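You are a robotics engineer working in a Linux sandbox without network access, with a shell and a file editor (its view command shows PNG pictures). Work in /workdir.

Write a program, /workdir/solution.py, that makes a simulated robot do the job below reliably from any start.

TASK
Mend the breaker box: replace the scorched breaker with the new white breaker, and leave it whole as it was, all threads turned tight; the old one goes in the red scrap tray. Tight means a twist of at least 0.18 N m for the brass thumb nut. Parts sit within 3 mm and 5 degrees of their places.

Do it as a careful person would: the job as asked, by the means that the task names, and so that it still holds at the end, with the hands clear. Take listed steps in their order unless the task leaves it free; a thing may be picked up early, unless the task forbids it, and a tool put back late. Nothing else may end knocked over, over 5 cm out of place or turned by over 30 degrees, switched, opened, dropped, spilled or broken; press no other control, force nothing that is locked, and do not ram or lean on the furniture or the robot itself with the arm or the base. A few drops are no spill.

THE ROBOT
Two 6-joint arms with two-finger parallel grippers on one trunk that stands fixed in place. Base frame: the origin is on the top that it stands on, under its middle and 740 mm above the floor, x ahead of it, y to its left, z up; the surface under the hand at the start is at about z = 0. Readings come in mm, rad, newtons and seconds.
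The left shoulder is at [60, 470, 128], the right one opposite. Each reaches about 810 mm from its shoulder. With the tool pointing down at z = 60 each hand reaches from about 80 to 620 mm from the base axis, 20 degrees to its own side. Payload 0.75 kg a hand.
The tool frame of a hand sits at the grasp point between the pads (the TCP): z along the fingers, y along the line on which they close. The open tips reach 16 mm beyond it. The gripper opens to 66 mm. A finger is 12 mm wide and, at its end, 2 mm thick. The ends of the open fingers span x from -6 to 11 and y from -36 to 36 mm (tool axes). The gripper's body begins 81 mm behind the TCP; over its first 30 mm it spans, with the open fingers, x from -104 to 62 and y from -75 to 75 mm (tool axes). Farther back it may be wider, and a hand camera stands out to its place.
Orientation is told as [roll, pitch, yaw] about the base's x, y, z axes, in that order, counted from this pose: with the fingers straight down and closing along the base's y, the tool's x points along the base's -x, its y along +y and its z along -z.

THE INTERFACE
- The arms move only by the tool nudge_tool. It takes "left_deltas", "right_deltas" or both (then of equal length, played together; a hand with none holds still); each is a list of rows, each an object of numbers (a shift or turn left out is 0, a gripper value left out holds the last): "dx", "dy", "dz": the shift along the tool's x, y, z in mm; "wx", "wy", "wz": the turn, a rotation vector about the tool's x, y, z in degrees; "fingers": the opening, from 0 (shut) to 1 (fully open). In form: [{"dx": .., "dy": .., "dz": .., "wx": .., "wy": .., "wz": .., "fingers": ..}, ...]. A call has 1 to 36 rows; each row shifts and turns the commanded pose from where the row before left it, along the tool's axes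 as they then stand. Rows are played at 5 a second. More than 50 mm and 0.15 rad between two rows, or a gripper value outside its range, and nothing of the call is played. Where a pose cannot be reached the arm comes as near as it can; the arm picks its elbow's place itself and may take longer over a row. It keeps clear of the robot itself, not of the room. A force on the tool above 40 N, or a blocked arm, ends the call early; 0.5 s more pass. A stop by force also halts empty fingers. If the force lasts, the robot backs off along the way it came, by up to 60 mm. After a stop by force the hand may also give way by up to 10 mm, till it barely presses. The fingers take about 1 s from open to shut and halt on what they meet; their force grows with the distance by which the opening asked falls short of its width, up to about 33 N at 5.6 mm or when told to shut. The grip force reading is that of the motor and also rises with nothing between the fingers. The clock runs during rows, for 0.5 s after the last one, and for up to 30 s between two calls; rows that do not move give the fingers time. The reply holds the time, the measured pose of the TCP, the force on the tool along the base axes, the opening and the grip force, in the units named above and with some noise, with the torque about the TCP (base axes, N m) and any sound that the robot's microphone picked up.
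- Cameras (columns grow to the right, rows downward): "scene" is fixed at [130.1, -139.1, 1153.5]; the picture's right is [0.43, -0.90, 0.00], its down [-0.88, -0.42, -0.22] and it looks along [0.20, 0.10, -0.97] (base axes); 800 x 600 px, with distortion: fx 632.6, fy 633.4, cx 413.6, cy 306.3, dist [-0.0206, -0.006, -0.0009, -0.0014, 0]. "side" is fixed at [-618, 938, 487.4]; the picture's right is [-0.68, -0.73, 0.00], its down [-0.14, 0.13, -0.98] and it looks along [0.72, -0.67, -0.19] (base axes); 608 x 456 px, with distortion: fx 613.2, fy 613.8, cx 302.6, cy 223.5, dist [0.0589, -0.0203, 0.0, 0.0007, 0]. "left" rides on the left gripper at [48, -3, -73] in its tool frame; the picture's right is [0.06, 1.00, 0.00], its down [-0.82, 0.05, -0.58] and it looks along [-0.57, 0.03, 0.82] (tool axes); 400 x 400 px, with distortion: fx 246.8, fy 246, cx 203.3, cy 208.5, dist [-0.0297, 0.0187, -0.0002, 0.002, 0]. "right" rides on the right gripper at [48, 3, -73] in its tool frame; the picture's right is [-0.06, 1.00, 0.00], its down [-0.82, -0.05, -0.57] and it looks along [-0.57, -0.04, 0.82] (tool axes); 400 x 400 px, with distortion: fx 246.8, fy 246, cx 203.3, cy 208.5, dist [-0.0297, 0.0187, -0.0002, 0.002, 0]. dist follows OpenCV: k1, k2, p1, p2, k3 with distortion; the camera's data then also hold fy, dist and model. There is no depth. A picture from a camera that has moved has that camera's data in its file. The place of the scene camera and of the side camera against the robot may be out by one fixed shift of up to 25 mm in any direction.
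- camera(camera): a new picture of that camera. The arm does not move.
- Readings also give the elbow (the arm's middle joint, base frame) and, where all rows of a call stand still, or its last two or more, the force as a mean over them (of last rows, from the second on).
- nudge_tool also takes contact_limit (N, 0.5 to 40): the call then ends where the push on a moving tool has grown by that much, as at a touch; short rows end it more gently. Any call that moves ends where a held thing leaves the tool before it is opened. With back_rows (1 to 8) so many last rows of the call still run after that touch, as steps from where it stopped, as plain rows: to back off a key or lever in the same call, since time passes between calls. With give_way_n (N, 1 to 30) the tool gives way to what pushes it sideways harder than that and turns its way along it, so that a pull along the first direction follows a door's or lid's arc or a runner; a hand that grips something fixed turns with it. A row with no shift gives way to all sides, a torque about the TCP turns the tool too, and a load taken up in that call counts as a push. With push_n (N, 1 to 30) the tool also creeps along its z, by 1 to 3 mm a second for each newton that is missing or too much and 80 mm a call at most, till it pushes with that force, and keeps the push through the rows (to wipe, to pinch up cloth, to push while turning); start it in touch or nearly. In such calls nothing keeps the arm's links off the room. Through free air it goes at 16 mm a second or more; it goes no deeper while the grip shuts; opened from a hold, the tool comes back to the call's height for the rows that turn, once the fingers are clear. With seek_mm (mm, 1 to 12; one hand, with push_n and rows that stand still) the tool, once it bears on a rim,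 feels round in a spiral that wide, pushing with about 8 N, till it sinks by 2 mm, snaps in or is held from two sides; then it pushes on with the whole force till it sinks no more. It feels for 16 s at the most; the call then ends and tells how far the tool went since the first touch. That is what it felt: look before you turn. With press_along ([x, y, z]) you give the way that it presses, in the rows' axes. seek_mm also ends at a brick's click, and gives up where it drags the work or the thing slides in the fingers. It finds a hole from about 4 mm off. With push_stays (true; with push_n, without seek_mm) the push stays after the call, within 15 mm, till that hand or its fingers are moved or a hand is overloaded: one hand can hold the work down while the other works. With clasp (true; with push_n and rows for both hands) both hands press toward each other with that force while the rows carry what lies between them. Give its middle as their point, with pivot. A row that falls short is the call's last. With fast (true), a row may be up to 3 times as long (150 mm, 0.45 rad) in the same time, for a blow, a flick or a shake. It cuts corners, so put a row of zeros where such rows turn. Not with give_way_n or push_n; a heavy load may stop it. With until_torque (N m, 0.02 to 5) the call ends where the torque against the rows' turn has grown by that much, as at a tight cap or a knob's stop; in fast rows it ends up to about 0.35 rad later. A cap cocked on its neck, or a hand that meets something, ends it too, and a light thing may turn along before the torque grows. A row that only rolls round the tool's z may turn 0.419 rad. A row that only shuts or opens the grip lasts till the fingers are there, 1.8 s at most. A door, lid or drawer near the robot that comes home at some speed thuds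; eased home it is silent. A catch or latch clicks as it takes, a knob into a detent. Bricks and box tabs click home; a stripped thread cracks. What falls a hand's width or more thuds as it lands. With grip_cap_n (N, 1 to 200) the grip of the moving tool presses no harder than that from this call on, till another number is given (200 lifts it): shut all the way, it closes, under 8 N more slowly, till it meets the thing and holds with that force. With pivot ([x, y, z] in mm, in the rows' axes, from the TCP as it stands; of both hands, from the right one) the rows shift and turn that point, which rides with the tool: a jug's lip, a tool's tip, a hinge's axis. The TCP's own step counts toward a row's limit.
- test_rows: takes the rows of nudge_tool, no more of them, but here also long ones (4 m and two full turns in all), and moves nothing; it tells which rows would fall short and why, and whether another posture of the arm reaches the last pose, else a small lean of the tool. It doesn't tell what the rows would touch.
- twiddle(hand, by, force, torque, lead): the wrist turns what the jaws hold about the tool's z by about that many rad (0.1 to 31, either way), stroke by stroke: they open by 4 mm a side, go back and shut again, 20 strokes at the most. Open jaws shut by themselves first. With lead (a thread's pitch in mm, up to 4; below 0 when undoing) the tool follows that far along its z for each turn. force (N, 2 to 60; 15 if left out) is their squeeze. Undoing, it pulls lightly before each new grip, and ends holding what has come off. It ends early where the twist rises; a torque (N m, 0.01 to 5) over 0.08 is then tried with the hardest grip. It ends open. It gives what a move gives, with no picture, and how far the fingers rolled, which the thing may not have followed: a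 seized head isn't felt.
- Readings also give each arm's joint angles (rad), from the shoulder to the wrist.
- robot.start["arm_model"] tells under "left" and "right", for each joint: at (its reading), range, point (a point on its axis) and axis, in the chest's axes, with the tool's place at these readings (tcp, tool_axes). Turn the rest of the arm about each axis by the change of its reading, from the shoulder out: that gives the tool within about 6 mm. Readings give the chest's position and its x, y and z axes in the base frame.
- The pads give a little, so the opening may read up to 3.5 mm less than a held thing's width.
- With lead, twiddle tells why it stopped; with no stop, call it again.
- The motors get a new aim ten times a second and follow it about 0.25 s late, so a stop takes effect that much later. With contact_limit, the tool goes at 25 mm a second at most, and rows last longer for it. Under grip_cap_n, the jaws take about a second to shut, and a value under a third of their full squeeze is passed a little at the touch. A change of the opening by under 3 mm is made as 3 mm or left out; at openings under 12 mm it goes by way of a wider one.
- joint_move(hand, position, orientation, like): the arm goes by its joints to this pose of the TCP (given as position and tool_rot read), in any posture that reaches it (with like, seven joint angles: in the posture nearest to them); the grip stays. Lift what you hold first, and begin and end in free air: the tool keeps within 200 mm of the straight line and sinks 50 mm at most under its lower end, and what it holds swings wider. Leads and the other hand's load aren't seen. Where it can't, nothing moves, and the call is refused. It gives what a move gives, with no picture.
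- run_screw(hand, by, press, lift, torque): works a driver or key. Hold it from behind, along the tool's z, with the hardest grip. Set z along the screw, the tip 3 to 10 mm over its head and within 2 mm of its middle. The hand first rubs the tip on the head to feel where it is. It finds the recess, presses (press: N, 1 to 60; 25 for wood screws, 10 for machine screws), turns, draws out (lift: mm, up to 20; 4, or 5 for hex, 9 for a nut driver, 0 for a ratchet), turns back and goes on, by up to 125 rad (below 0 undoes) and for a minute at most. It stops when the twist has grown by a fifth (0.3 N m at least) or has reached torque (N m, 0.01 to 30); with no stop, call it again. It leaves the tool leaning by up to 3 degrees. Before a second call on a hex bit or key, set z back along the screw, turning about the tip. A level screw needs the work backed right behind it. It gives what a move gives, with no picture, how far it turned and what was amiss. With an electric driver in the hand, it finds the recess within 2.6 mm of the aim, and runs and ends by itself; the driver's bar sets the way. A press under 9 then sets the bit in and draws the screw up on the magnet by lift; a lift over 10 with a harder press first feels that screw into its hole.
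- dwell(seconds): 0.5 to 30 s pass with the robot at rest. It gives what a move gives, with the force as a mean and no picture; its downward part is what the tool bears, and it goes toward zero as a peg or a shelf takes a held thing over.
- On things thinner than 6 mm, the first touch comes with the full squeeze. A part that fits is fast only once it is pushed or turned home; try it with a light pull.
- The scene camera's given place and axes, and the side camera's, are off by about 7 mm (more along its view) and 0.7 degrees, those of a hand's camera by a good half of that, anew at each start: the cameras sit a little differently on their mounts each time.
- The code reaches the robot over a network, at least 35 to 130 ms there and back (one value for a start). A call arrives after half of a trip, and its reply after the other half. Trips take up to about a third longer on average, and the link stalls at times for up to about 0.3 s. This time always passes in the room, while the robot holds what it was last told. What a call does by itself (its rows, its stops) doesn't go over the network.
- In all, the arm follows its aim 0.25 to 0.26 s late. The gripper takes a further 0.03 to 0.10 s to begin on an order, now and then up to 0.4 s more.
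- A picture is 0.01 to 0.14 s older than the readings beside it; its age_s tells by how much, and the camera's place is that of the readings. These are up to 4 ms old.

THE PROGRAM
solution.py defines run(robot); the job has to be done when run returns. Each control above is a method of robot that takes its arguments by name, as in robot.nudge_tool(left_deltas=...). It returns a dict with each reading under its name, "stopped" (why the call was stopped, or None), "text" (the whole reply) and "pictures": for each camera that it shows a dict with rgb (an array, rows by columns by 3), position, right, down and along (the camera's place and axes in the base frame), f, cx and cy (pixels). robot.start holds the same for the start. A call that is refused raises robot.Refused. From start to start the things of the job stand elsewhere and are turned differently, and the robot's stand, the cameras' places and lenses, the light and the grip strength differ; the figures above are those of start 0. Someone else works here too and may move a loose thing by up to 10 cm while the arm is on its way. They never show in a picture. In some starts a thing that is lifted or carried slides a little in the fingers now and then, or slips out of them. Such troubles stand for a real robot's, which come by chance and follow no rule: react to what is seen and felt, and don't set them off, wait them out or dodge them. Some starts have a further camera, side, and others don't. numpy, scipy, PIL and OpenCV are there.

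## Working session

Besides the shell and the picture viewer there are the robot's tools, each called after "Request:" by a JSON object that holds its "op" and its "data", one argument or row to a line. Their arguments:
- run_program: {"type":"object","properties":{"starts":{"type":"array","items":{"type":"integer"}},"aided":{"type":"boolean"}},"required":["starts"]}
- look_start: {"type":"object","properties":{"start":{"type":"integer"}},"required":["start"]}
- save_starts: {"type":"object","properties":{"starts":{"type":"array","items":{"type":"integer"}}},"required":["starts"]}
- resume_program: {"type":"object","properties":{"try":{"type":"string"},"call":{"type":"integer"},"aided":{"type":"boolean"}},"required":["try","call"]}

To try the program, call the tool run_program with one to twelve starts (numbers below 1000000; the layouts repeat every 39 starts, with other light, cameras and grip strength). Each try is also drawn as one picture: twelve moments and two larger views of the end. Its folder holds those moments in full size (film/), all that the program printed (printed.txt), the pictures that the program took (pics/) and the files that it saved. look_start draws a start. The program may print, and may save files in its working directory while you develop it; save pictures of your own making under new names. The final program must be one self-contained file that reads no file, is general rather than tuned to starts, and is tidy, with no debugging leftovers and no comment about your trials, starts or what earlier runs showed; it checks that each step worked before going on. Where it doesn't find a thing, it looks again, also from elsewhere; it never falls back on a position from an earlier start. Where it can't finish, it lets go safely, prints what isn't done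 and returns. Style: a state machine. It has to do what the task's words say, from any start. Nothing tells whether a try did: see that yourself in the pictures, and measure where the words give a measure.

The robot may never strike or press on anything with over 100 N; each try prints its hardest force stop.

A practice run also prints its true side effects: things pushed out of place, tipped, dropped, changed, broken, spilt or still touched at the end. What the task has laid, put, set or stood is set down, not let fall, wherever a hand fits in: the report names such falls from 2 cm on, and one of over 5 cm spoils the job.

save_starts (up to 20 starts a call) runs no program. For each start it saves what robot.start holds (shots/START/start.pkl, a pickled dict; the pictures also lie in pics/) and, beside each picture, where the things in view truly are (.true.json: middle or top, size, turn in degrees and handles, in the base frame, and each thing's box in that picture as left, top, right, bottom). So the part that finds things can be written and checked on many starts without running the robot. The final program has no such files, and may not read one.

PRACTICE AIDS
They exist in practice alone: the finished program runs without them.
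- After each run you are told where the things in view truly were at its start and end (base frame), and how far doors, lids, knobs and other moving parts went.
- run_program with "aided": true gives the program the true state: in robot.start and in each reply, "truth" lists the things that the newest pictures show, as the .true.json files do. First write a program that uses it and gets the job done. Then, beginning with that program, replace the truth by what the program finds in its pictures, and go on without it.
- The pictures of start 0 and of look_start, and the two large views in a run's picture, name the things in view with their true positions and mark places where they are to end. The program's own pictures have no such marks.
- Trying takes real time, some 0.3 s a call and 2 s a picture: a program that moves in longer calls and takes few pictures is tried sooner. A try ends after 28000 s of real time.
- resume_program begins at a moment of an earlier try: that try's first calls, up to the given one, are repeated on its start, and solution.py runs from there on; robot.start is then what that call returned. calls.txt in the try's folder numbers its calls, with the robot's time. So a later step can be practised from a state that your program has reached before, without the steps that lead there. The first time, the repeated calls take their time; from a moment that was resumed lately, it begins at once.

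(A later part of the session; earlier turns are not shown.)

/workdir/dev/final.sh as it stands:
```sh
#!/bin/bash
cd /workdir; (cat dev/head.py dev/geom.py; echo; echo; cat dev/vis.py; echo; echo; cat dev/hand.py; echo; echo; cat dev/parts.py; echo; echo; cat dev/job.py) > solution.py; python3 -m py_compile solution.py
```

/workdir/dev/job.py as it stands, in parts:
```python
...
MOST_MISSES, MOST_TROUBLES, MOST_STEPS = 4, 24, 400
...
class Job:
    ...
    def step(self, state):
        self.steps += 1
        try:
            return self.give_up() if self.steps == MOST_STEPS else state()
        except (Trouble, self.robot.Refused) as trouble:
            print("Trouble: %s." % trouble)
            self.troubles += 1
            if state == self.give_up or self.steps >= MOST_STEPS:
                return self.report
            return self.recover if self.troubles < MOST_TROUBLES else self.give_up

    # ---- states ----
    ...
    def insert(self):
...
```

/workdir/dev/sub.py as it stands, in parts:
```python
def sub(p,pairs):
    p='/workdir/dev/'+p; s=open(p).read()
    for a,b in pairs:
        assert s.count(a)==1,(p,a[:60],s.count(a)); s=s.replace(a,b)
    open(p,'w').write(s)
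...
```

```bash
cd /workdir && sed -n 400,800p dev/job.py
```

```text
        hand, part, others = self.hand, self.hand.load, self.bench.scene()
        pads, drops, least = hand.pose @ pose(PADS), (0, 5, 10, 15), 30 - 10 * part.is_nut
        found = track(view, part.solid, hand.pose @ hand.grasp, SLIDE_DOUBT, 2, others, pads,
                      drops=drops, enough=0.9 * hand.share)
        if hand.jolted or found.share < 0.9 * hand.share:
            T = hand.pose @ hand.squared_grasp()
            if part is self.bench.busbar:
                leans = BUSBAR_LEANS if hand.jolted else ()
                free = track_lean(view, part.solid, T, LEANING_DOUBT, 6, others, pads, leans, drops)
            else:
                doubt, leans = (KNOCKED_DOUBT, range(-16, 17, 8)) if hand.knocked else (GRASP_DOUBT, (0,))
                free = track(view, part.solid, T, doubt, 4, others, pads, [(0, lean, 0) for lean in leans], drops, 0.6)
            if free.count > least and free.share > found.share + (0 if hand.jolted else 0.15):
                found = free
        if found.share > 0.45 and found.count > least:
            hand.grasp, hand.share = inv(hand.pose) @ found.pose, max(found.share, hand.share)
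            hand.jolted = hand.knocked = False

    def overview(self):
        """A picture from the scene camera, with the hands out of the way."""
        self.rest()
        view = View(self.robot.camera(camera="scene")["pictures"]["scene"])
        view.camera = self.scene_fix @ view.camera
        return view

    def likely_places(self, thing):
        """Where a thing was last seen, where the scene camera shows its colour, and then all over the table."""
        bench = self.bench
        if thing.last_seen is not None:
            yield apply(thing.last_seen, thing.middle)
        view, relief = self.overview(), bench.relief(without=thing)
        for pixel in bench.patches(view, thing, bench.scene(thing))[:4]:
            yield apply(thing.borne(view, pixel, thing.lyings[0], relief), thing.middle)
        yield from lattice((200, 400), (-330, -110, 110, 330), (0,))

    def find(self, thing):
        """The pose of a thing whose place is not known; two views have to agree on it."""
        for point in self.likely_places(thing):
            self.use(self.nearest_hand(point))
            for nearer in (0, 1, 1):
                height = 125 + thing.size.max() / 2 + 30 * (1 - nearer)
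                self.hand.travel(self.viewpoint(point, height, 85 if nearer and thing.is_nut else 15))
                self.hand.open(FULL_OPENING)
                found = self.bench.detect(self.look(wide=True), thing)
                if merit(found) < 0.4 + 0.07 * nearer:
                    break
                aimed_at, point = point, apply(found.pose, thing.middle)
                if nearer and np.linalg.norm(point - aimed_at) < 30:
                    return found.pose
        raise Trouble("the %s was not found" % thing.name)

    def viewpoint(self, point, height, ahead=15):
        """A pose from which the hand at work sees a point of the table, at least so far ahead of its fingers."""
        poses = [flat(*point[:2], 0, self.hand.heading(point) + yaw) @ hand_pose(-back, 0, height, 0)
                 for back in (ahead, 85, 140) for yaw in sorted(range(-150, 151, 30), key=abs)]
        poses = [T for T in poses if math.hypot(*T[:2, 3]) > 200]
        return next((T for lean in (0, 20) for T in poses if self.hand.reaches(T, lean)), self.hand.pose)

    def spot(self, thing, view, needed=True):
        """Correct the place of a loose thing; it counts as lost if it is needed and not there."""
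        others, reach = self.bench.scene(thing) + self.hand.carried, 25 if needed else 5
        if thing is self.bench.busbar:
            leaning = tilt_of(thing.place) < 75
            unsure = leaning and (thing.last_seen is not None or tilt_of(thing.place) > 20)
            found = track_lean(view, thing.solid, thing.place, spread(3, (2, 8 if leaning else 1.5, 3)), reach, others,
                               thing.place @ pose(thing.middle), BUSBAR_LEANS if unsure else ())
        else:
            yaws = (-8, 0, 8) if thing.last_seen is None else (-8, 0, 8, 180)
            tilt = 1 if (thing.is_nut or thing is self.bench.tray) and tilt_of(thing.place) < 25 else 4
            found = track(view, thing.solid, thing.place, spread((6, 6, 3), (tilt, tilt, 6)), reach, others,
                          pose(apply(thing.place, thing.middle)), [(0, 0, yaw) for yaw in yaws])
        if found.share > 0.45 and found.count > 22:
            thing.place = found.pose
        elif needed:
            thing.lose(thing.place)
            raise Trouble("the %s is not where it was" % thing.name)

    def confirm(self, part):
        """See that a part stays as it was left."""
        self.spot(part, self.look())
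        self.bench.note(part, part.place)

    def check_tray(self):
        bench = self.bench
        self.use(self.nearest_hand(bench.tray.place[:3, 3]))
        self.hand.travel(self.viewpoint(bench.tray.place[:3, 3], 190))
        self.hand.open(FULL_OPENING)
        view, bench.old.done = self.look(wide=True), False
        for thing in (bench.tray, bench.old):
            self.spot(thing, view)
            bench.note(thing, thing.place)

    def measure(self, part):
        """Correct how high a part sits over its home."""
        bench, view = self.bench, self.look(needed=True)
        doubt = spread((0.5, 0.5, 3), 0.3)
        found = track(view, part.solid, bench.pose_of(part), doubt, 5, bench.scene(part), enough=0.6)
        if found.share < 0.4:
            part.lose(bench.pose_of(part))
            raise Trouble("the %s is not in its place" % part.name)
        part.seat = raised(part.home, (inv(bench.box @ part.home) @ found.pose)[2, 3])

    # ---- planning ----

    def nearest_hand(self, point):
        return min(self.hands.values(), key=lambda hand: hand.distance(point))

    def own_hand(self, part):
        return self.nearest_hand((self.bench.box @ part.home)[:3, 3])

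    def plan_grip(self, part):
        """The hand, the grip and the opening with which to take a part."""
        if part.seat is not None:
            grip = next(g for g in part.grips if g.lean == part.lean and abs(wrap(hand_yaw(g.pose) - part.yaw)) < 1)
            return self.own_hand(part), grip, NUT_OPENING if part.is_nut else grip.width + 14
        best = self.best_grip(part, part.place)
        if best is None:
            part.lose(part.place)
            raise Trouble("the %s cannot be gripped as it lies" % part.name)
        part.place = best.place
        return best.hand, best.grip, best.opening

    def best_grip(self, part, lies):
        """The best way to take a part that lies so, or None."""
        own, options = self.own_hand(part), []
        bare, close, wide = (self.bench.relief(margin, part) for margin in (0, 2, 8))
        clearances = ((14, wide, 1, 0), (14, close, 1, 6), (7, close, 1, 14), (7, bare, -GRAZE, 40))
        sunk = np.clip(bare.at(apply(lies, [part.middle]))[0] - apply(lies, part.corners)[:, 2].min(), 0, 12)
        for place, (grip, effort) in itertools.product(part.alike(lies), zip(part.grips, part.efforts)):
            goal = raised(place, sunk) @ grip.pose
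            if hand_tilt(goal) > 50 or abs(goal[2, 1]) > (0.4 if part.is_nut else 0.66):
                continue
            failures = sum(max(apart(goal, each)) < 25 for each in part.tried)
            cost = 25 * max(failures - 1, 0) + 0.3 * hand_tilt(goal) + 40 * abs(goal[2, 1])
            for spare, relief, room, penalty in clearances:
                points = hand_points(grip.width + spare)
                if min(relief.room(apply(backed(goal, back), points)) for back in (0, 15, 30, 45)) > room:
                    for hand in self.hands.values():
                        hold = Hold(hand, grip, grip.width + spare, place, effort + 30 * (hand is not own))
                        roll = abs(wrap(hand_yaw(goal) - hand.heading(goal[:3, 3])))
                        options.append((hold.effort + cost + penalty + 0.03 * roll, goal, hold))
                    break
        for _, goal, hold in sorted(options, key=lambda option: option[0]):
            if hold.hand.reaches(goal, most=6) and hold.hand.reaches(backed(goal, 60), most=16):
                return hold
        return None

    def plan_spot(self, part, to_tray=False):
        """The pose in which to set the load down: upright if the grip allows, else so that the next grip is better."""
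        hand, near = self.hand, self.bench.relief(2 if part is self.bench.busbar else 8)
        points, second_best = hand_points(hand.grip.width + 14), None

        def feasible(spot):
            goal = spot @ inv(hand.grasp)
            return ((to_tray or 270 < self.own_hand(part).distance(goal[:3, 3]) < 545) and hand_tilt(goal) < 54
                    and near.room(apply(goal, points)) > -GRAZE
                    and hand.reaches(goal) and hand.reaches(raised(goal, 60), 10))

        for spots in self.tray_spots(part) if to_tray else self.parking_spots(part):
            for skip, spot in zip(range(5, 300, 4), filter(feasible, spots)):
                if to_tray or tilt_of(spot) < 20:
                    return spot
                following = self.best_grip(part, spot)
                if following is not None and following.effort < 35 + tilt_of(spot):
                    return spot
                second_best = spot if second_best is None else second_best
                next(itertools.islice(spots, skip, None), None)            # those next to it are no better
        if second_best is None:
            self.bench.strangers, part.misses = [], 0
            raise Trouble("there is no room for the %s" % part.name)
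        return second_best

    def tray_spots(self, part):
        """For each way that the load can lie, its poses in the tray."""
        hand, tray = self.hand, self.bench.tray.place
        for lying in part.lyings_from(hand.grasp):
            yaw = yaw_of(hand.pose @ hand.grasp @ inv(lying)) - yaw_of(tray)
            yield [tray @ flat(0, 0, TRAY_FLOOR, yaw + change) @ lying
                   for change in sorted(range(-180, 180, 30), key=abs)]

    def parking_spots(self, part):
        """For each way that the load can lie, its poses on bare ground.  The busbar stands by leaning on the board."""
        bench, hand, bare = self.bench, self.hand, self.bench.relief(more=self.bench.reserved(part))
        if part is bench.busbar:
            places = sorted(range(-350, 351, 10), key=lambda y: abs(y - part.parking[1]))
            for tilt, yaw in ((6, 0), (3, 0), (1, 0), *itertools.product((15, 20, 25, 34, 42, 50), (0, 180))):
                lying = turned(y=tilt) @ turned(z=yaw)
                spots = (bench.box @ pose((BOARD_FRONT - EDGE_GAP - 0.2 * tilt, y, 0)) @ lying for y in places)
                yield (spot for spot in spots if bare.is_level(apply(spot, part.shell) - 28 * bench.box[:3, 0], 10))
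        for lying in part.lyings_from(hand.grasp):
            if part is not bench.busbar or tilt_of(lying) > 80:
                yaw = yaw_of(hand.pose @ hand.grasp @ inv(lying))
                spots = (flat(*point, yaw + change) @ lying
                         for point, change in bench.free_spots(apply(bench.box, part.parking)))
                yield (spot for spot in spots
                       if all(bare.is_level(apply(spot, part.shell), margin) for margin in part.margins))

    # ---- handling ----

    def use(self, hand):
        if hand is not self.hand:
            self.rest()
            self.hand = hand

    def rest(self):
        goal = hand_pose(310, math.copysign(440, self.hand.arm.shoulder[1]), 290, 0)
        if apart(self.hand.pose, goal)[0] > 40:
            self.hand.travel(goal, rest=1)

    def touch_down(self, spot):
        hand = self.hand
        hand.settle(raised(spot, 20) @ inv(hand.grasp), 1.5, 3.5, 1.5, hand.grasp[:3, 3])
        hand.move(raised(spot, 8) @ inv(hand.grasp), step=4, free=False)
        for _ in range(4):
            height = hand.pose[2, 3]
            hand.push(2, rows=10)
            if hand.pose[2, 3] > height - 13:
                return
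        raise Trouble("the %s does not come to rest" % hand.load.name)

    def pull(self, height):
        """Lift the load, more briskly if a catch holds it; tells whether it came, and goes back if not."""
        hand, start = self.hand, self.hand.pose
        for step in (3,) if hand.load.catch is None else (3, 12, 24):
            hand.move(hand.reach(raised(start, height), hand.angles)[0], step=step, free=False)
            rise = hand.pose[2, 3] - start[2, 3]
            if not hand.holds() or rise > (height - 6 if -hand.force[2] > STUCK else 5):
                return True
            hand.move(start, step=3, free=False)
        hand.call(hand.relax_rows())
        return False

    def press(self, slack):
        """Push harder and harder till no more than so many catches are slack, and ease off; tells whether that came."""
        hand, start = self.hand, self.hand.pose
        for force in (10, 16, 23, 30):
            if self.slack_catches > slack:
                hand.push(force)
                if np.linalg.norm((hand.pose - start)[:2, 3]) > SKID:
                    raise Trouble("the %s hand skids" % hand.side)
        hand.push(1)
        return self.slack_catches <= slack

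    def let_go(self, part, relax=True):
        """Open and draw back."""
        hand = self.hand
        if not hand.holds():
            raise Trouble("the %s has slipped out" % part.name)
        part.place, part.last_seen = hand.pose @ hand.grasp, None
        if relax:
            hand.call(hand.relax_rows())
        hand.open(NUT_OPENING if part.is_nut else hand.grip.width + 14)
        hand.move(hand.reach(backed(hand.pose, 30), hand.angles)[0], step=6, rest=1)

    def over_home(self, height):
        """The pose of the hand that holds its load so high over its home."""
        return raised(self.bench.box @ self.hand.load.home, height) @ inv(self.hand.grasp)

    def load_height(self):
        return (inv(self.bench.box @ self.hand.load.home) @ self.hand.pose @ self.hand.grasp)[2, 3]

    def sink(self):
        """Lower the load toward its home in short steps, keeping it in line; tells whether it got down."""
        hand, stalls, lead, looked = self.hand, 0, np.zeros(3), self.load_height()
        floor = 10 if hand.load.is_nut else 4
        while stalls < 4 and not (stalls and hand.force[2] > 8) and self.load_height() > floor + 1:
            if self.load_height() < looked - 28:
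                self.look()
                looked = self.load_height()
            height = self.load_height()
            off = hand.miss(self.over_home(height), hand.grasp[:3, 3])[:3]
            lead = np.clip(0.85 * lead + 0.7 * (off - np.clip(off, -0.9, 0.9)), -4, 4)
            goal = pose(lead) @ self.over_home(max(height - 4, floor - 1) - 2 * stalls)
            hand.adjust(goal, spread((0.5, 0.5, 1.2), 0.5), hand.grasp[:3, 3], free=False)
            stalls = stalls + 1 if self.load_height() > height - 0.8 else 0
        return self.load_height() < floor + 2.5

    def over_nut(self, nut, height, yaw=None):
        """The pose of the hand on the axis of a nut; its roll stays as it is unless a yaw is given."""
        yaw = hand_yaw(inv(self.bench.box) @ self.hand.pose) if yaw is None else yaw
        return self.bench.pose_of(nut) @ hand_pose(0, 0, height, yaw)

    def go_to_nut(self, nut):
        self.use(self.own_hand(nut))
        hand = self.hand
        hand.travel(self.over_nut(nut, 80, nut.yaw), rest=1)
        hand.open(NUT_OPENING)
        self.look(wide=True, needed=True)
        hand.move(self.over_nut(nut, 46, nut.yaw), step=15)
        self.measure(nut)
        hand.settle(self.over_nut(nut, 42), 0.8, 4)
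        hand.move(self.over_nut(nut, 23), step=5)
        hand.settle(self.over_nut(nut, 22.5) @ pose((0.7, 0, 0)), 1.0, 1.5, 1.2)

    def release_nut(self, nut):
        """Open, roll to where the camera faces the breakers, and measure the nut."""
        hand = self.hand
        hand.open(NUT_OPENING)
        self.roll_round(nut, wrap(hand.wrist + hand_yaw(inv(self.bench.box) @ hand.pose) - nut.yaw))
        self.measure(nut)

    def leave_nut(self, nut):
        hand = self.hand
        hand.open(NUT_OPENING)
        hand.move(backed(hand.pose, 24), step=6)
        hand.move(self.over_nut(nut, 46, nut.yaw), rest=1)
        self.measure(nut)

    def roll_round(self, nut, wrist):
        """Roll the open hand round a nut, between it and the breakers, to an angle of the wrist."""
        hand = self.hand
        if apart(hand.pose, self.over_nut(nut, 21.5))[0] > 7:
            raise Trouble("the hand has come off the %s" % nut.name)
        rows = hand.relax_rows() + [hand.fingers_row(NUT_OPENING)] + hand.roll_rows(wrist - hand.wrist)
        if hand.call(rows, until_torque=0.3):
            raise Trouble("the fingers do not pass round the %s" % nut.name)

    def grip_nut(self, nut, wrist, force, offset=pose()):
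        hand = self.hand
        self.roll_round(nut, wrist)
        hand.settle(self.over_nut(nut, 21.5) @ offset, 1.0, 1.5, 1.2)
        hand.shut(force)
        if abs(hand.width - 24.5) > 3:
            raise Trouble("the grip on the %s is not right" % nut.name)

    def stroke(self, nut, degrees, force):
        """Grip a nut and turn it clockwise."""
        self.grip_nut(nut, -degrees / 2, force)
        if self.hand.call(self.hand.roll_rows(degrees)):
            raise Trouble("the %s does not turn freely" % nut.name)
        nut.seat = raised(nut.home, np.clip(nut.height - degrees / 360, 0, THREAD_LENGTH))

    def turn_until(self, twist, steps, readings):
        """Turn the held nut by these steps till the mean of the last readings reaches a twist; tells whether it did."""
        hand, felt = self.hand, [0.0] * readings
        for step in steps:
            hand.call(hand.roll_rows(step) + [STILL] * 2)
            felt.append(hand.twist)
            if np.mean(felt[-readings:]) > twist:
                return True
        return False


def run(robot):
    job = Job(robot)
    state = job.choose
    while state is not None:
        state = job.step(state)
```

```bash
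cd /workdir && ls -d tries/043* 2>/dev/null || ls | head -30; grep -h "Trouble" tries/043*221*/printed.txt | head -40; cat dev/sub.py; cat tmp/q4.py | head -40
```

```text
__pycache__
dev
pics
runs
shots
solution.py
start0
tmp
def sub(p,pairs):
    p='/workdir/dev/'+p; s=open(p).read()
    for a,b in pairs:
        assert s.count(a)==1,(p,a[:60],s.count(a)); s=s.replace(a,b)
    open(p,'w').write(s)
def redef(p,name,new,indent='    '):
    """replace the whole def of that name"""
    import re
    p='/workdir/dev/'+p; s=open(p).read()
    m=re.search(r'^%sdef %s\(.*?(?=^(?:%s(?:def |@|# ----)|\S)|\Z)'%(indent,name,indent),s,re.S|re.M) if indent else re.search(r'^def %s\(.*?(?=^\S|\Z)(?<=\n)'%name,s[:],re.S|re.M)
    assert m,name
    old=m.group(0); tail=old[len(old.rstrip('\n')):]
    s=s[:m.start()]+(new.strip('\n')+tail if new else '')+s[m.end():]; open(p,'w').write(s)
import os; os.environ['OMP_NUM_THREADS']='1'; os.environ['OPENBLAS_NUM_THREADS']='1'
exec(open('/workdir/dev/dv.py').read())
import multiprocessing as mp,re,collections
def one(run):
    marks=pickle.load(open('/workdir/runs/%s/marks.pkl'%run,'rb')); _logs[run]=([{'rep':{}}],marks)
    txt=open('/workdir/runs/%s/dbg.txt'%run).read(); cnt=collections.Counter(); out=[]
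    for m in marks:
        nm=m[0]; k=cnt[nm]; cnt[nm]+=1
        if not nm.startswith(('take','park','scrap')): continue
        old=txt.split('== %s %d '%(nm,m[1]))[1].split('\n')[1].strip()
        j,_=revive(run,'%s#%d'%(nm,k))
        try:
            if nm.startswith('take'):
                h,g,o=j.plan_grip(j.part); T=j.bench.pose_of(j.part)@g.pose
                new='grip %s lean %s %s open %s tilt %.0f yaw %.0f'%(h.side,g.lean,g.fitting,o,hand_tilt(T),hand_yaw(T))
            else:
                T=j.plan_spot(j.part,nm.startswith('scrap')); new='spot %s tilt %.0f hand %.0f'%(T[:3,3],tilt_of(T),hand_tilt(T@inv(j.hand.grasp)))
        except Trouble as e: new=str(e)
        if not old.startswith(new): out.append('%s %s: %s  =>  %s'%(run,nm,old,new))
    return out
runs=sorted(os.path.basename(d) for d in glob.glob('/workdir/runs/034_*')+glob.glob('/workdir/runs/029_*'))
for o in mp.Pool(2).map(one,runs,1):
    for l in o: print(l)grep: tries/043*221*/printed.txt: No such file or directory
```

```bash
cd /workdir && ls -d runs/04[1-3]*; grep -h "Trouble\|Not done\|mended" runs/043*221*/printed.txt | head -40
```

```text
runs/041_start212
runs/041_start213
runs/041_start214
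runs/041_start215
runs/041_start216
runs/041_start217
runs/041_start218
runs/041_start219
runs/041_start220
runs/041_start221
runs/041_start222
runs/041_start223
runs/042_start157
runs/042_start158
runs/042_start159
runs/042_start160
runs/042_start161
runs/042_start162
runs/042_start163
runs/042_start221
runs/043_start157
runs/043_start158
runs/043_start160
runs/043_start221
Not done: the left thumb nut, the right thumb nut, the cover, the busbar. [troubles 10]
```

```bash
cd /workdir && grep -i "trouble" runs/043_start221/dbg.txt | cut -c1-200 | head -20; cat runs/043_start221/printed.txt | tail -20 | cut -c1-200
```

```text
## Trouble: the left hand was stopped: left hand out of reach, approached as far as the arm can.
## Trouble: injected: held thing left tool.
## Trouble: the busbar is not where it was.
## Trouble: the right hand was stopped: right hand out of reach, approached as far as the arm can.
## Trouble: the right hand was stopped: right hand out of reach, approached as far as the arm can.
## Trouble: the right hand was stopped: right hand out of reach, approached as far as the arm can.
## Trouble: the right hand was stopped: right hand out of reach, approached as far as the arm can.
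## Trouble: the right hand was stopped: right hand out of reach, approached as far as the arm can.
## Trouble: the right hand was stopped: right hand out of reach, approached as far as the arm can.
## Trouble: the right hand was stopped: right hand out of reach, approached as far as the arm can.
Not done: the left thumb nut, the right thumb nut, the cover, the busbar. [troubles 10]
```

```bash
cd /workdir && grep -n "right hand was stopped" runs/043_start221/dbg.txt | head -3; L=$(grep -n "right hand was stopped" runs/043_start221/dbg.txt | head -1 | cut -d: -f1); sed -n "$((L-14)),$((L+22))p" runs/043_start221/dbg.txt | cut -c1-220; tail -12 runs/043_start221/calls.txt | cut -c1-260
```

```text
445:## Trouble: the right hand was stopped: right hand out of reach, approached as far as the arm can.
495:## Trouble: the right hand was stopped: right hand out of reach, approached as far as the arm can.
498:## Trouble: the right hand was stopped: right hand out of reach, approached as far as the arm can.
   grip right lean 84 False open 53.0 tilt 24 yaw -179 0.1s
   678 busbar 0.68 67 [-5.1  2.9  0.5 -0.8 -0.3  1. ] tilt 108 0.2s
   680 busbar 0.91 73 [-1.3  0.5  0.2  0.2  0.8 -1.3] tilt 108 0.3s
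   683 busbar 0.90 43 [-0.5 -0.6 -1.5  0.3 -0.5  0.1] tilt 108 0.2s
   push 2 {'rows': 6} d [ 0.4  0.7 -4.7] F [-2.2 -6.2  2.8] at None
== lift:busbar 688 t 1374.6 shift [  4.4 -13.5   0.8] [-2.3  3.7 -0.2]
   690 busbar 0.96 25 [ 0.  -0.   2.2  0.  -0.  -0. ] 0.0s
   690 busbar 0.93 26 [-0.8  0.5 -0.8  0.5 -6.7  0.1] tilt 115 1.3s
   true [([157.0, -15.0, 29.0], 92.0, 109)]
== park:busbar 690 t 1376.6 shift [  4.4 -13.5   0.8] [-2.3  3.7 -0.2]
   spot [136.5 -20.3   5.8] tilt 84 hand 0 4.8s
   693 busbar 0.96 25 [ 0.  -0.   2.2 -0.  -0.   0. ] 0.0s
   693 busbar 1.00 36 [  7.5   0.4   1.9   0.3 -28.7  -0. ] tilt 113 1.0s
   ! 695 {'right hand out of reach, approached as far as the arm can': "row 4 (row 4: the arm would meet the robot's body; short by 7.0 mm and 0.017 rad)"}
## Trouble: the right hand was stopped: right hand out of reach, approached as far as the arm can.
   true [([162.0, -20.0, 71.0], 89.0, 65)]
== recover:busbar 695 t 1390.9 shift [  4.4 -13.5   0.8] [-2.3  3.7 -0.2]
   true [([161.0, -22.0, 96.0], 89.0, 65)]
== park:busbar 697 t 1394.2 shift [  4.4 -13.5   0.8] [-2.3  3.7 -0.2]
   spot [108.8  76.6  10.3] tilt 110 hand 3 11.9s
   700 busbar 1.00 36 [ 0.  -0.   0.1  0.   0.  -0. ] 0.1s
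   700 busbar 0.97 35 [  4.5  -0.   -0.8   0.5 -11.7   0.1] tilt 121 1.0s
   703 busbar 1.00 36 [ 0.  -0.  -0.1  0.   0.  -0. ] 0.1s
   push 2 {'rows': 10} d [-0.3  0.4 -5.7] F [-1.  -4.6  3.6] at [-242.2  122.8  -43.   130.   -35.4   91.2]
   true [([124.0, 70.0, 6.0], 58.0, 109)]
== search:busbar 709 t 1425.9 shift [  4.4 -13.5   0.8] [-2.3  3.7 -0.2]
   714 box 0.80 97 [-0.5 -3.7  0.  -0.9 -0.9 -1. ] 0.0s
   714 busbar 0.00 0 [ 0.  0.  0.  0.  0. -0.] 0.0s
   714 detect busbar 0.96 95 (array([125.1,  65.4,   4.3]), 148, 108) [([124.0, 70.0, 6.0], 58.0, 109)] 14.9s
   717 box 0.72 42 [-0.6 -0.9 -0.4  0.1 -0.9 -0.2] 0.0s
   717 busbar 0.00 0 [ 0.  0.  0.  0.  0. -0.] 0.0s
   717 detect busbar 0.98 96 (array([124.8,  65.7,   4.4]), 147, 108) [([124.0, 70.0, 6.0], 58.0, 109)] 15.5s
   true [([124.0, 70.0, 6.0], 58.0, 109)]
== take:busbar 717 t 1456.0 shift [-0.  -1.3  1.5] [-0.9  2.1  1.2]
   grip right lean 72 False open 46.0 tilt 36 yaw 148 0.0s
   722 busbar 0.96 89 [-6.   2.8  0.4 -1.2  0.8 -0.9] tilt 107 0.3s
   724 busbar 0.95 72 [ 0.7 -0.2 -0.9  0.  -0.3  0.2] tilt 107 0.1s
766 1601.7 s nudge_tool
767 1602.7 s nudge_tool
768 1603.5 s nudge_tool
769 1604.9 s nudge_tool
770 1605.9 s nudge_tool
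771 1606.7 s nudge_tool
772 1608.1 s nudge_tool
773 1609.1 s nudge_tool
774 1609.9 s nudge_tool
775 1610.9 s nudge_tool
776 1611.7 s nudge_tool
777 1618.0 s nudge_tool
```

```bash
cd /workdir && python3 - <<'E'
import sys; sys.path.insert(0,'dev')
from sub import sub
sub('job.py',[("""            return self.recover if self.troubles < MOST_TROUBLES else self.give_up
""","""            if self.troubles >= MOST_TROUBLES:
                return self.give_up
            return self.choose if state == self.recover else self.recover
""")])
E
dev/final.sh && awk 'length>120' solution.py | wc -l && grep -n "print(\|open(\"\|truth\|pickle\|dbg" solution.py; cp solution.py dev/old/final_044.py; md5sum solution.py; timeout 200 python3 tmp/q4.py
```

```text
0
1329:            print("Trouble: %s." % trouble)
1658:        print("Not done: the %s." % ", the ".join(left) if left else "The breaker box is mended.")
ea0fa332746139da640fa4ec7612d417  solution.py
029_start108 park:busbar: spot [175.8  -8.9   0. ] tilt 6 hand 2 0.0s  =>  spot [175.6  -8.9   0. ] tilt 6 hand 2
029_start109 park:busbar: spot [180.7  -7.    0. ] tilt 6 hand 2 0.0s  =>  spot [180.5  -7.    0. ] tilt 6 hand 2
029_start112 park:busbar: spot [185.3  -7.7   0. ] tilt 6 hand 2 0.0s  =>  spot [185.1  -7.7   0. ] tilt 6 hand 2
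029_start116 park:busbar: spot [182.8  -6.2   0. ] tilt 6 hand 2 0.0s  =>  spot [182.6  -6.2   0. ] tilt 6 hand 2
029_start117 park:busbar: spot [177.9  -1.2   0. ] tilt 6 hand 5 0.0s  =>  spot [177.7  -1.2   0. ] tilt 6 hand 5
029_start118 park:busbar: spot [180.7  -8.2   0. ] tilt 6 hand 1 0.0s  =>  spot [180.5  -8.2   0. ] tilt 6 hand 1
029_start119 park:busbar: spot [178.3  -6.4   0. ] tilt 6 hand 2 0.0s  =>  spot [178.1  -6.4   0. ] tilt 6 hand 2
029_start119 take:busbar: grip right lean -28 False open 53.0 tilt 2 yaw 0 0.7s  =>  grip right lean -20 False open 53.0 tilt 6 yaw 0
029_start119 park:busbar: spot [178.3  -6.4   0. ] tilt 6 hand 27 0.0s  =>  spot [177.8  33.6   0. ] tilt 6 hand 27
029_start119 take:busbar: ## Trouble: the busbar cannot be gripped as it lies.  =>  the busbar cannot be gripped as it lies
029_start119 take:busbar: ## Trouble: the busbar cannot be gripped as it lies.  =>  grip right lean 104 False open 46.0 tilt 25 yaw 3
029_start119 take:busbar: ## Trouble: the busbar cannot be gripped as it lies.  =>  grip right lean 100 False open 46.0 tilt 9 yaw 2
029_start119 take:busbar: ## Trouble: the busbar cannot be gripped as it lies.  =>  grip right lean 108 False open 46.0 tilt 17 yaw 3
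029_start119 take:busbar: ## Trouble: the busbar cannot be gripped as it lies.  =>  grip right lean 104 False open 46.0 tilt 18 yaw 3
029_start119 take:busbar: ## Trouble: the busbar cannot be gripped as it lies.  =>  grip right lean 100 False open 46.0 tilt 20 yaw 2
029_start119 take:busbar: ## Trouble: the busbar cannot be gripped as it lies.  =>  the busbar cannot be gripped as it lies
029_start119 take:busbar: ## Trouble: the busbar cannot be gripped as it lies.  =>  the busbar cannot be gripped as it lies
029_start119 take:busbar: ## Trouble: the busbar cannot be gripped as it lies.  =>  the busbar cannot be gripped as it lies
029_start119 take:busbar: ## Trouble: the busbar cannot be gripped as it lies.  =>  grip right lean 104 False open 46.0 tilt 17 yaw 2
029_start119 take:busbar: ## Trouble: the busbar cannot be gripped as it lies.  =>  grip right lean 108 False open 46.0 tilt 16 yaw 3
029_start119 take:busbar: ## Trouble: the busbar cannot be gripped as it lies.  =>  grip right lean 104 False open 46.0 tilt 17 yaw 2
029_start119 take:busbar: ## Trouble: the busbar cannot be gripped as it lies.  =>  grip right lean 108 False open 46.0 tilt 15 yaw 3
029_start119 take:busbar: ## Trouble: the busbar cannot be gripped as it lies.  =>  grip right lean 100 False open 46.0 tilt 20 yaw 2
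029_start119 take:busbar: ## Trouble: the busbar cannot be gripped as it lies.  =>  grip right lean 100 False open 46.0 tilt 19 yaw 2
029_start119 take:busbar: ## Trouble: the busbar cannot be gripped as it lies.  =>  grip right lean 108 False open 46.0 tilt 14 yaw 3
029_start119 take:busbar: ## Trouble: the busbar cannot be gripped as it lies.  =>  grip right lean 100 False open 46.0 tilt 18 yaw 2
029_start119 take:busbar: ## Trouble: the busbar cannot be gripped as it lies.  =>  grip right lean 104 False open 46.0 tilt 22 yaw 3
029_start119 take:busbar: ## Trouble: the busbar cannot be gripped as it lies.  =>  grip right lean 108 False open 46.0 tilt 16 yaw 3
029_start119 take:busbar: ## Trouble: the busbar cannot be gripped as it lies.  =>  grip right lean 100 False open 46.0 tilt 20 yaw 2
029_start120 park:busbar: spot [176.6  -4.1   0. ] tilt 6 hand 2 0.0s  =>  spot [176.4  -4.1   0. ] tilt 6 hand 2
029_start121 park:busbar: spot [179.9   1.4   0. ] tilt 6 hand 4 0.0s  =>  spot [179.7   1.4   0. ] tilt 6 hand 4
029_start122 park:busbar: spot [180.6   0.2   0. ] tilt 6 hand 5 0.0s  =>  spot [180.4   0.2   0. ] tilt 6 hand 5
029_start123 park:busbar: spot [185.5 -13.    0. ] tilt 6 hand 2 0.0s  =>  spot [185.3 -13.    0. ] tilt 6 hand 2
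029_start124 park:busbar: spot [179.5  -7.7   0. ] tilt 6 hand 2 0.0s  =>  spot [179.3  -7.7   0. ] tilt 6 hand 2
034_start127 take:busbar: grip right lean -20 False open 53.0 tilt 1 yaw -0 0.5s  =>  grip right lean -16 False open 53.0 tilt 3 yaw -0
034_start134 take:busbar: grip right lean -24 False open 53.0 tilt 0 yaw -0 0.5s  =>  grip right lean -20 False open 53.0 tilt 4 yaw -0
```

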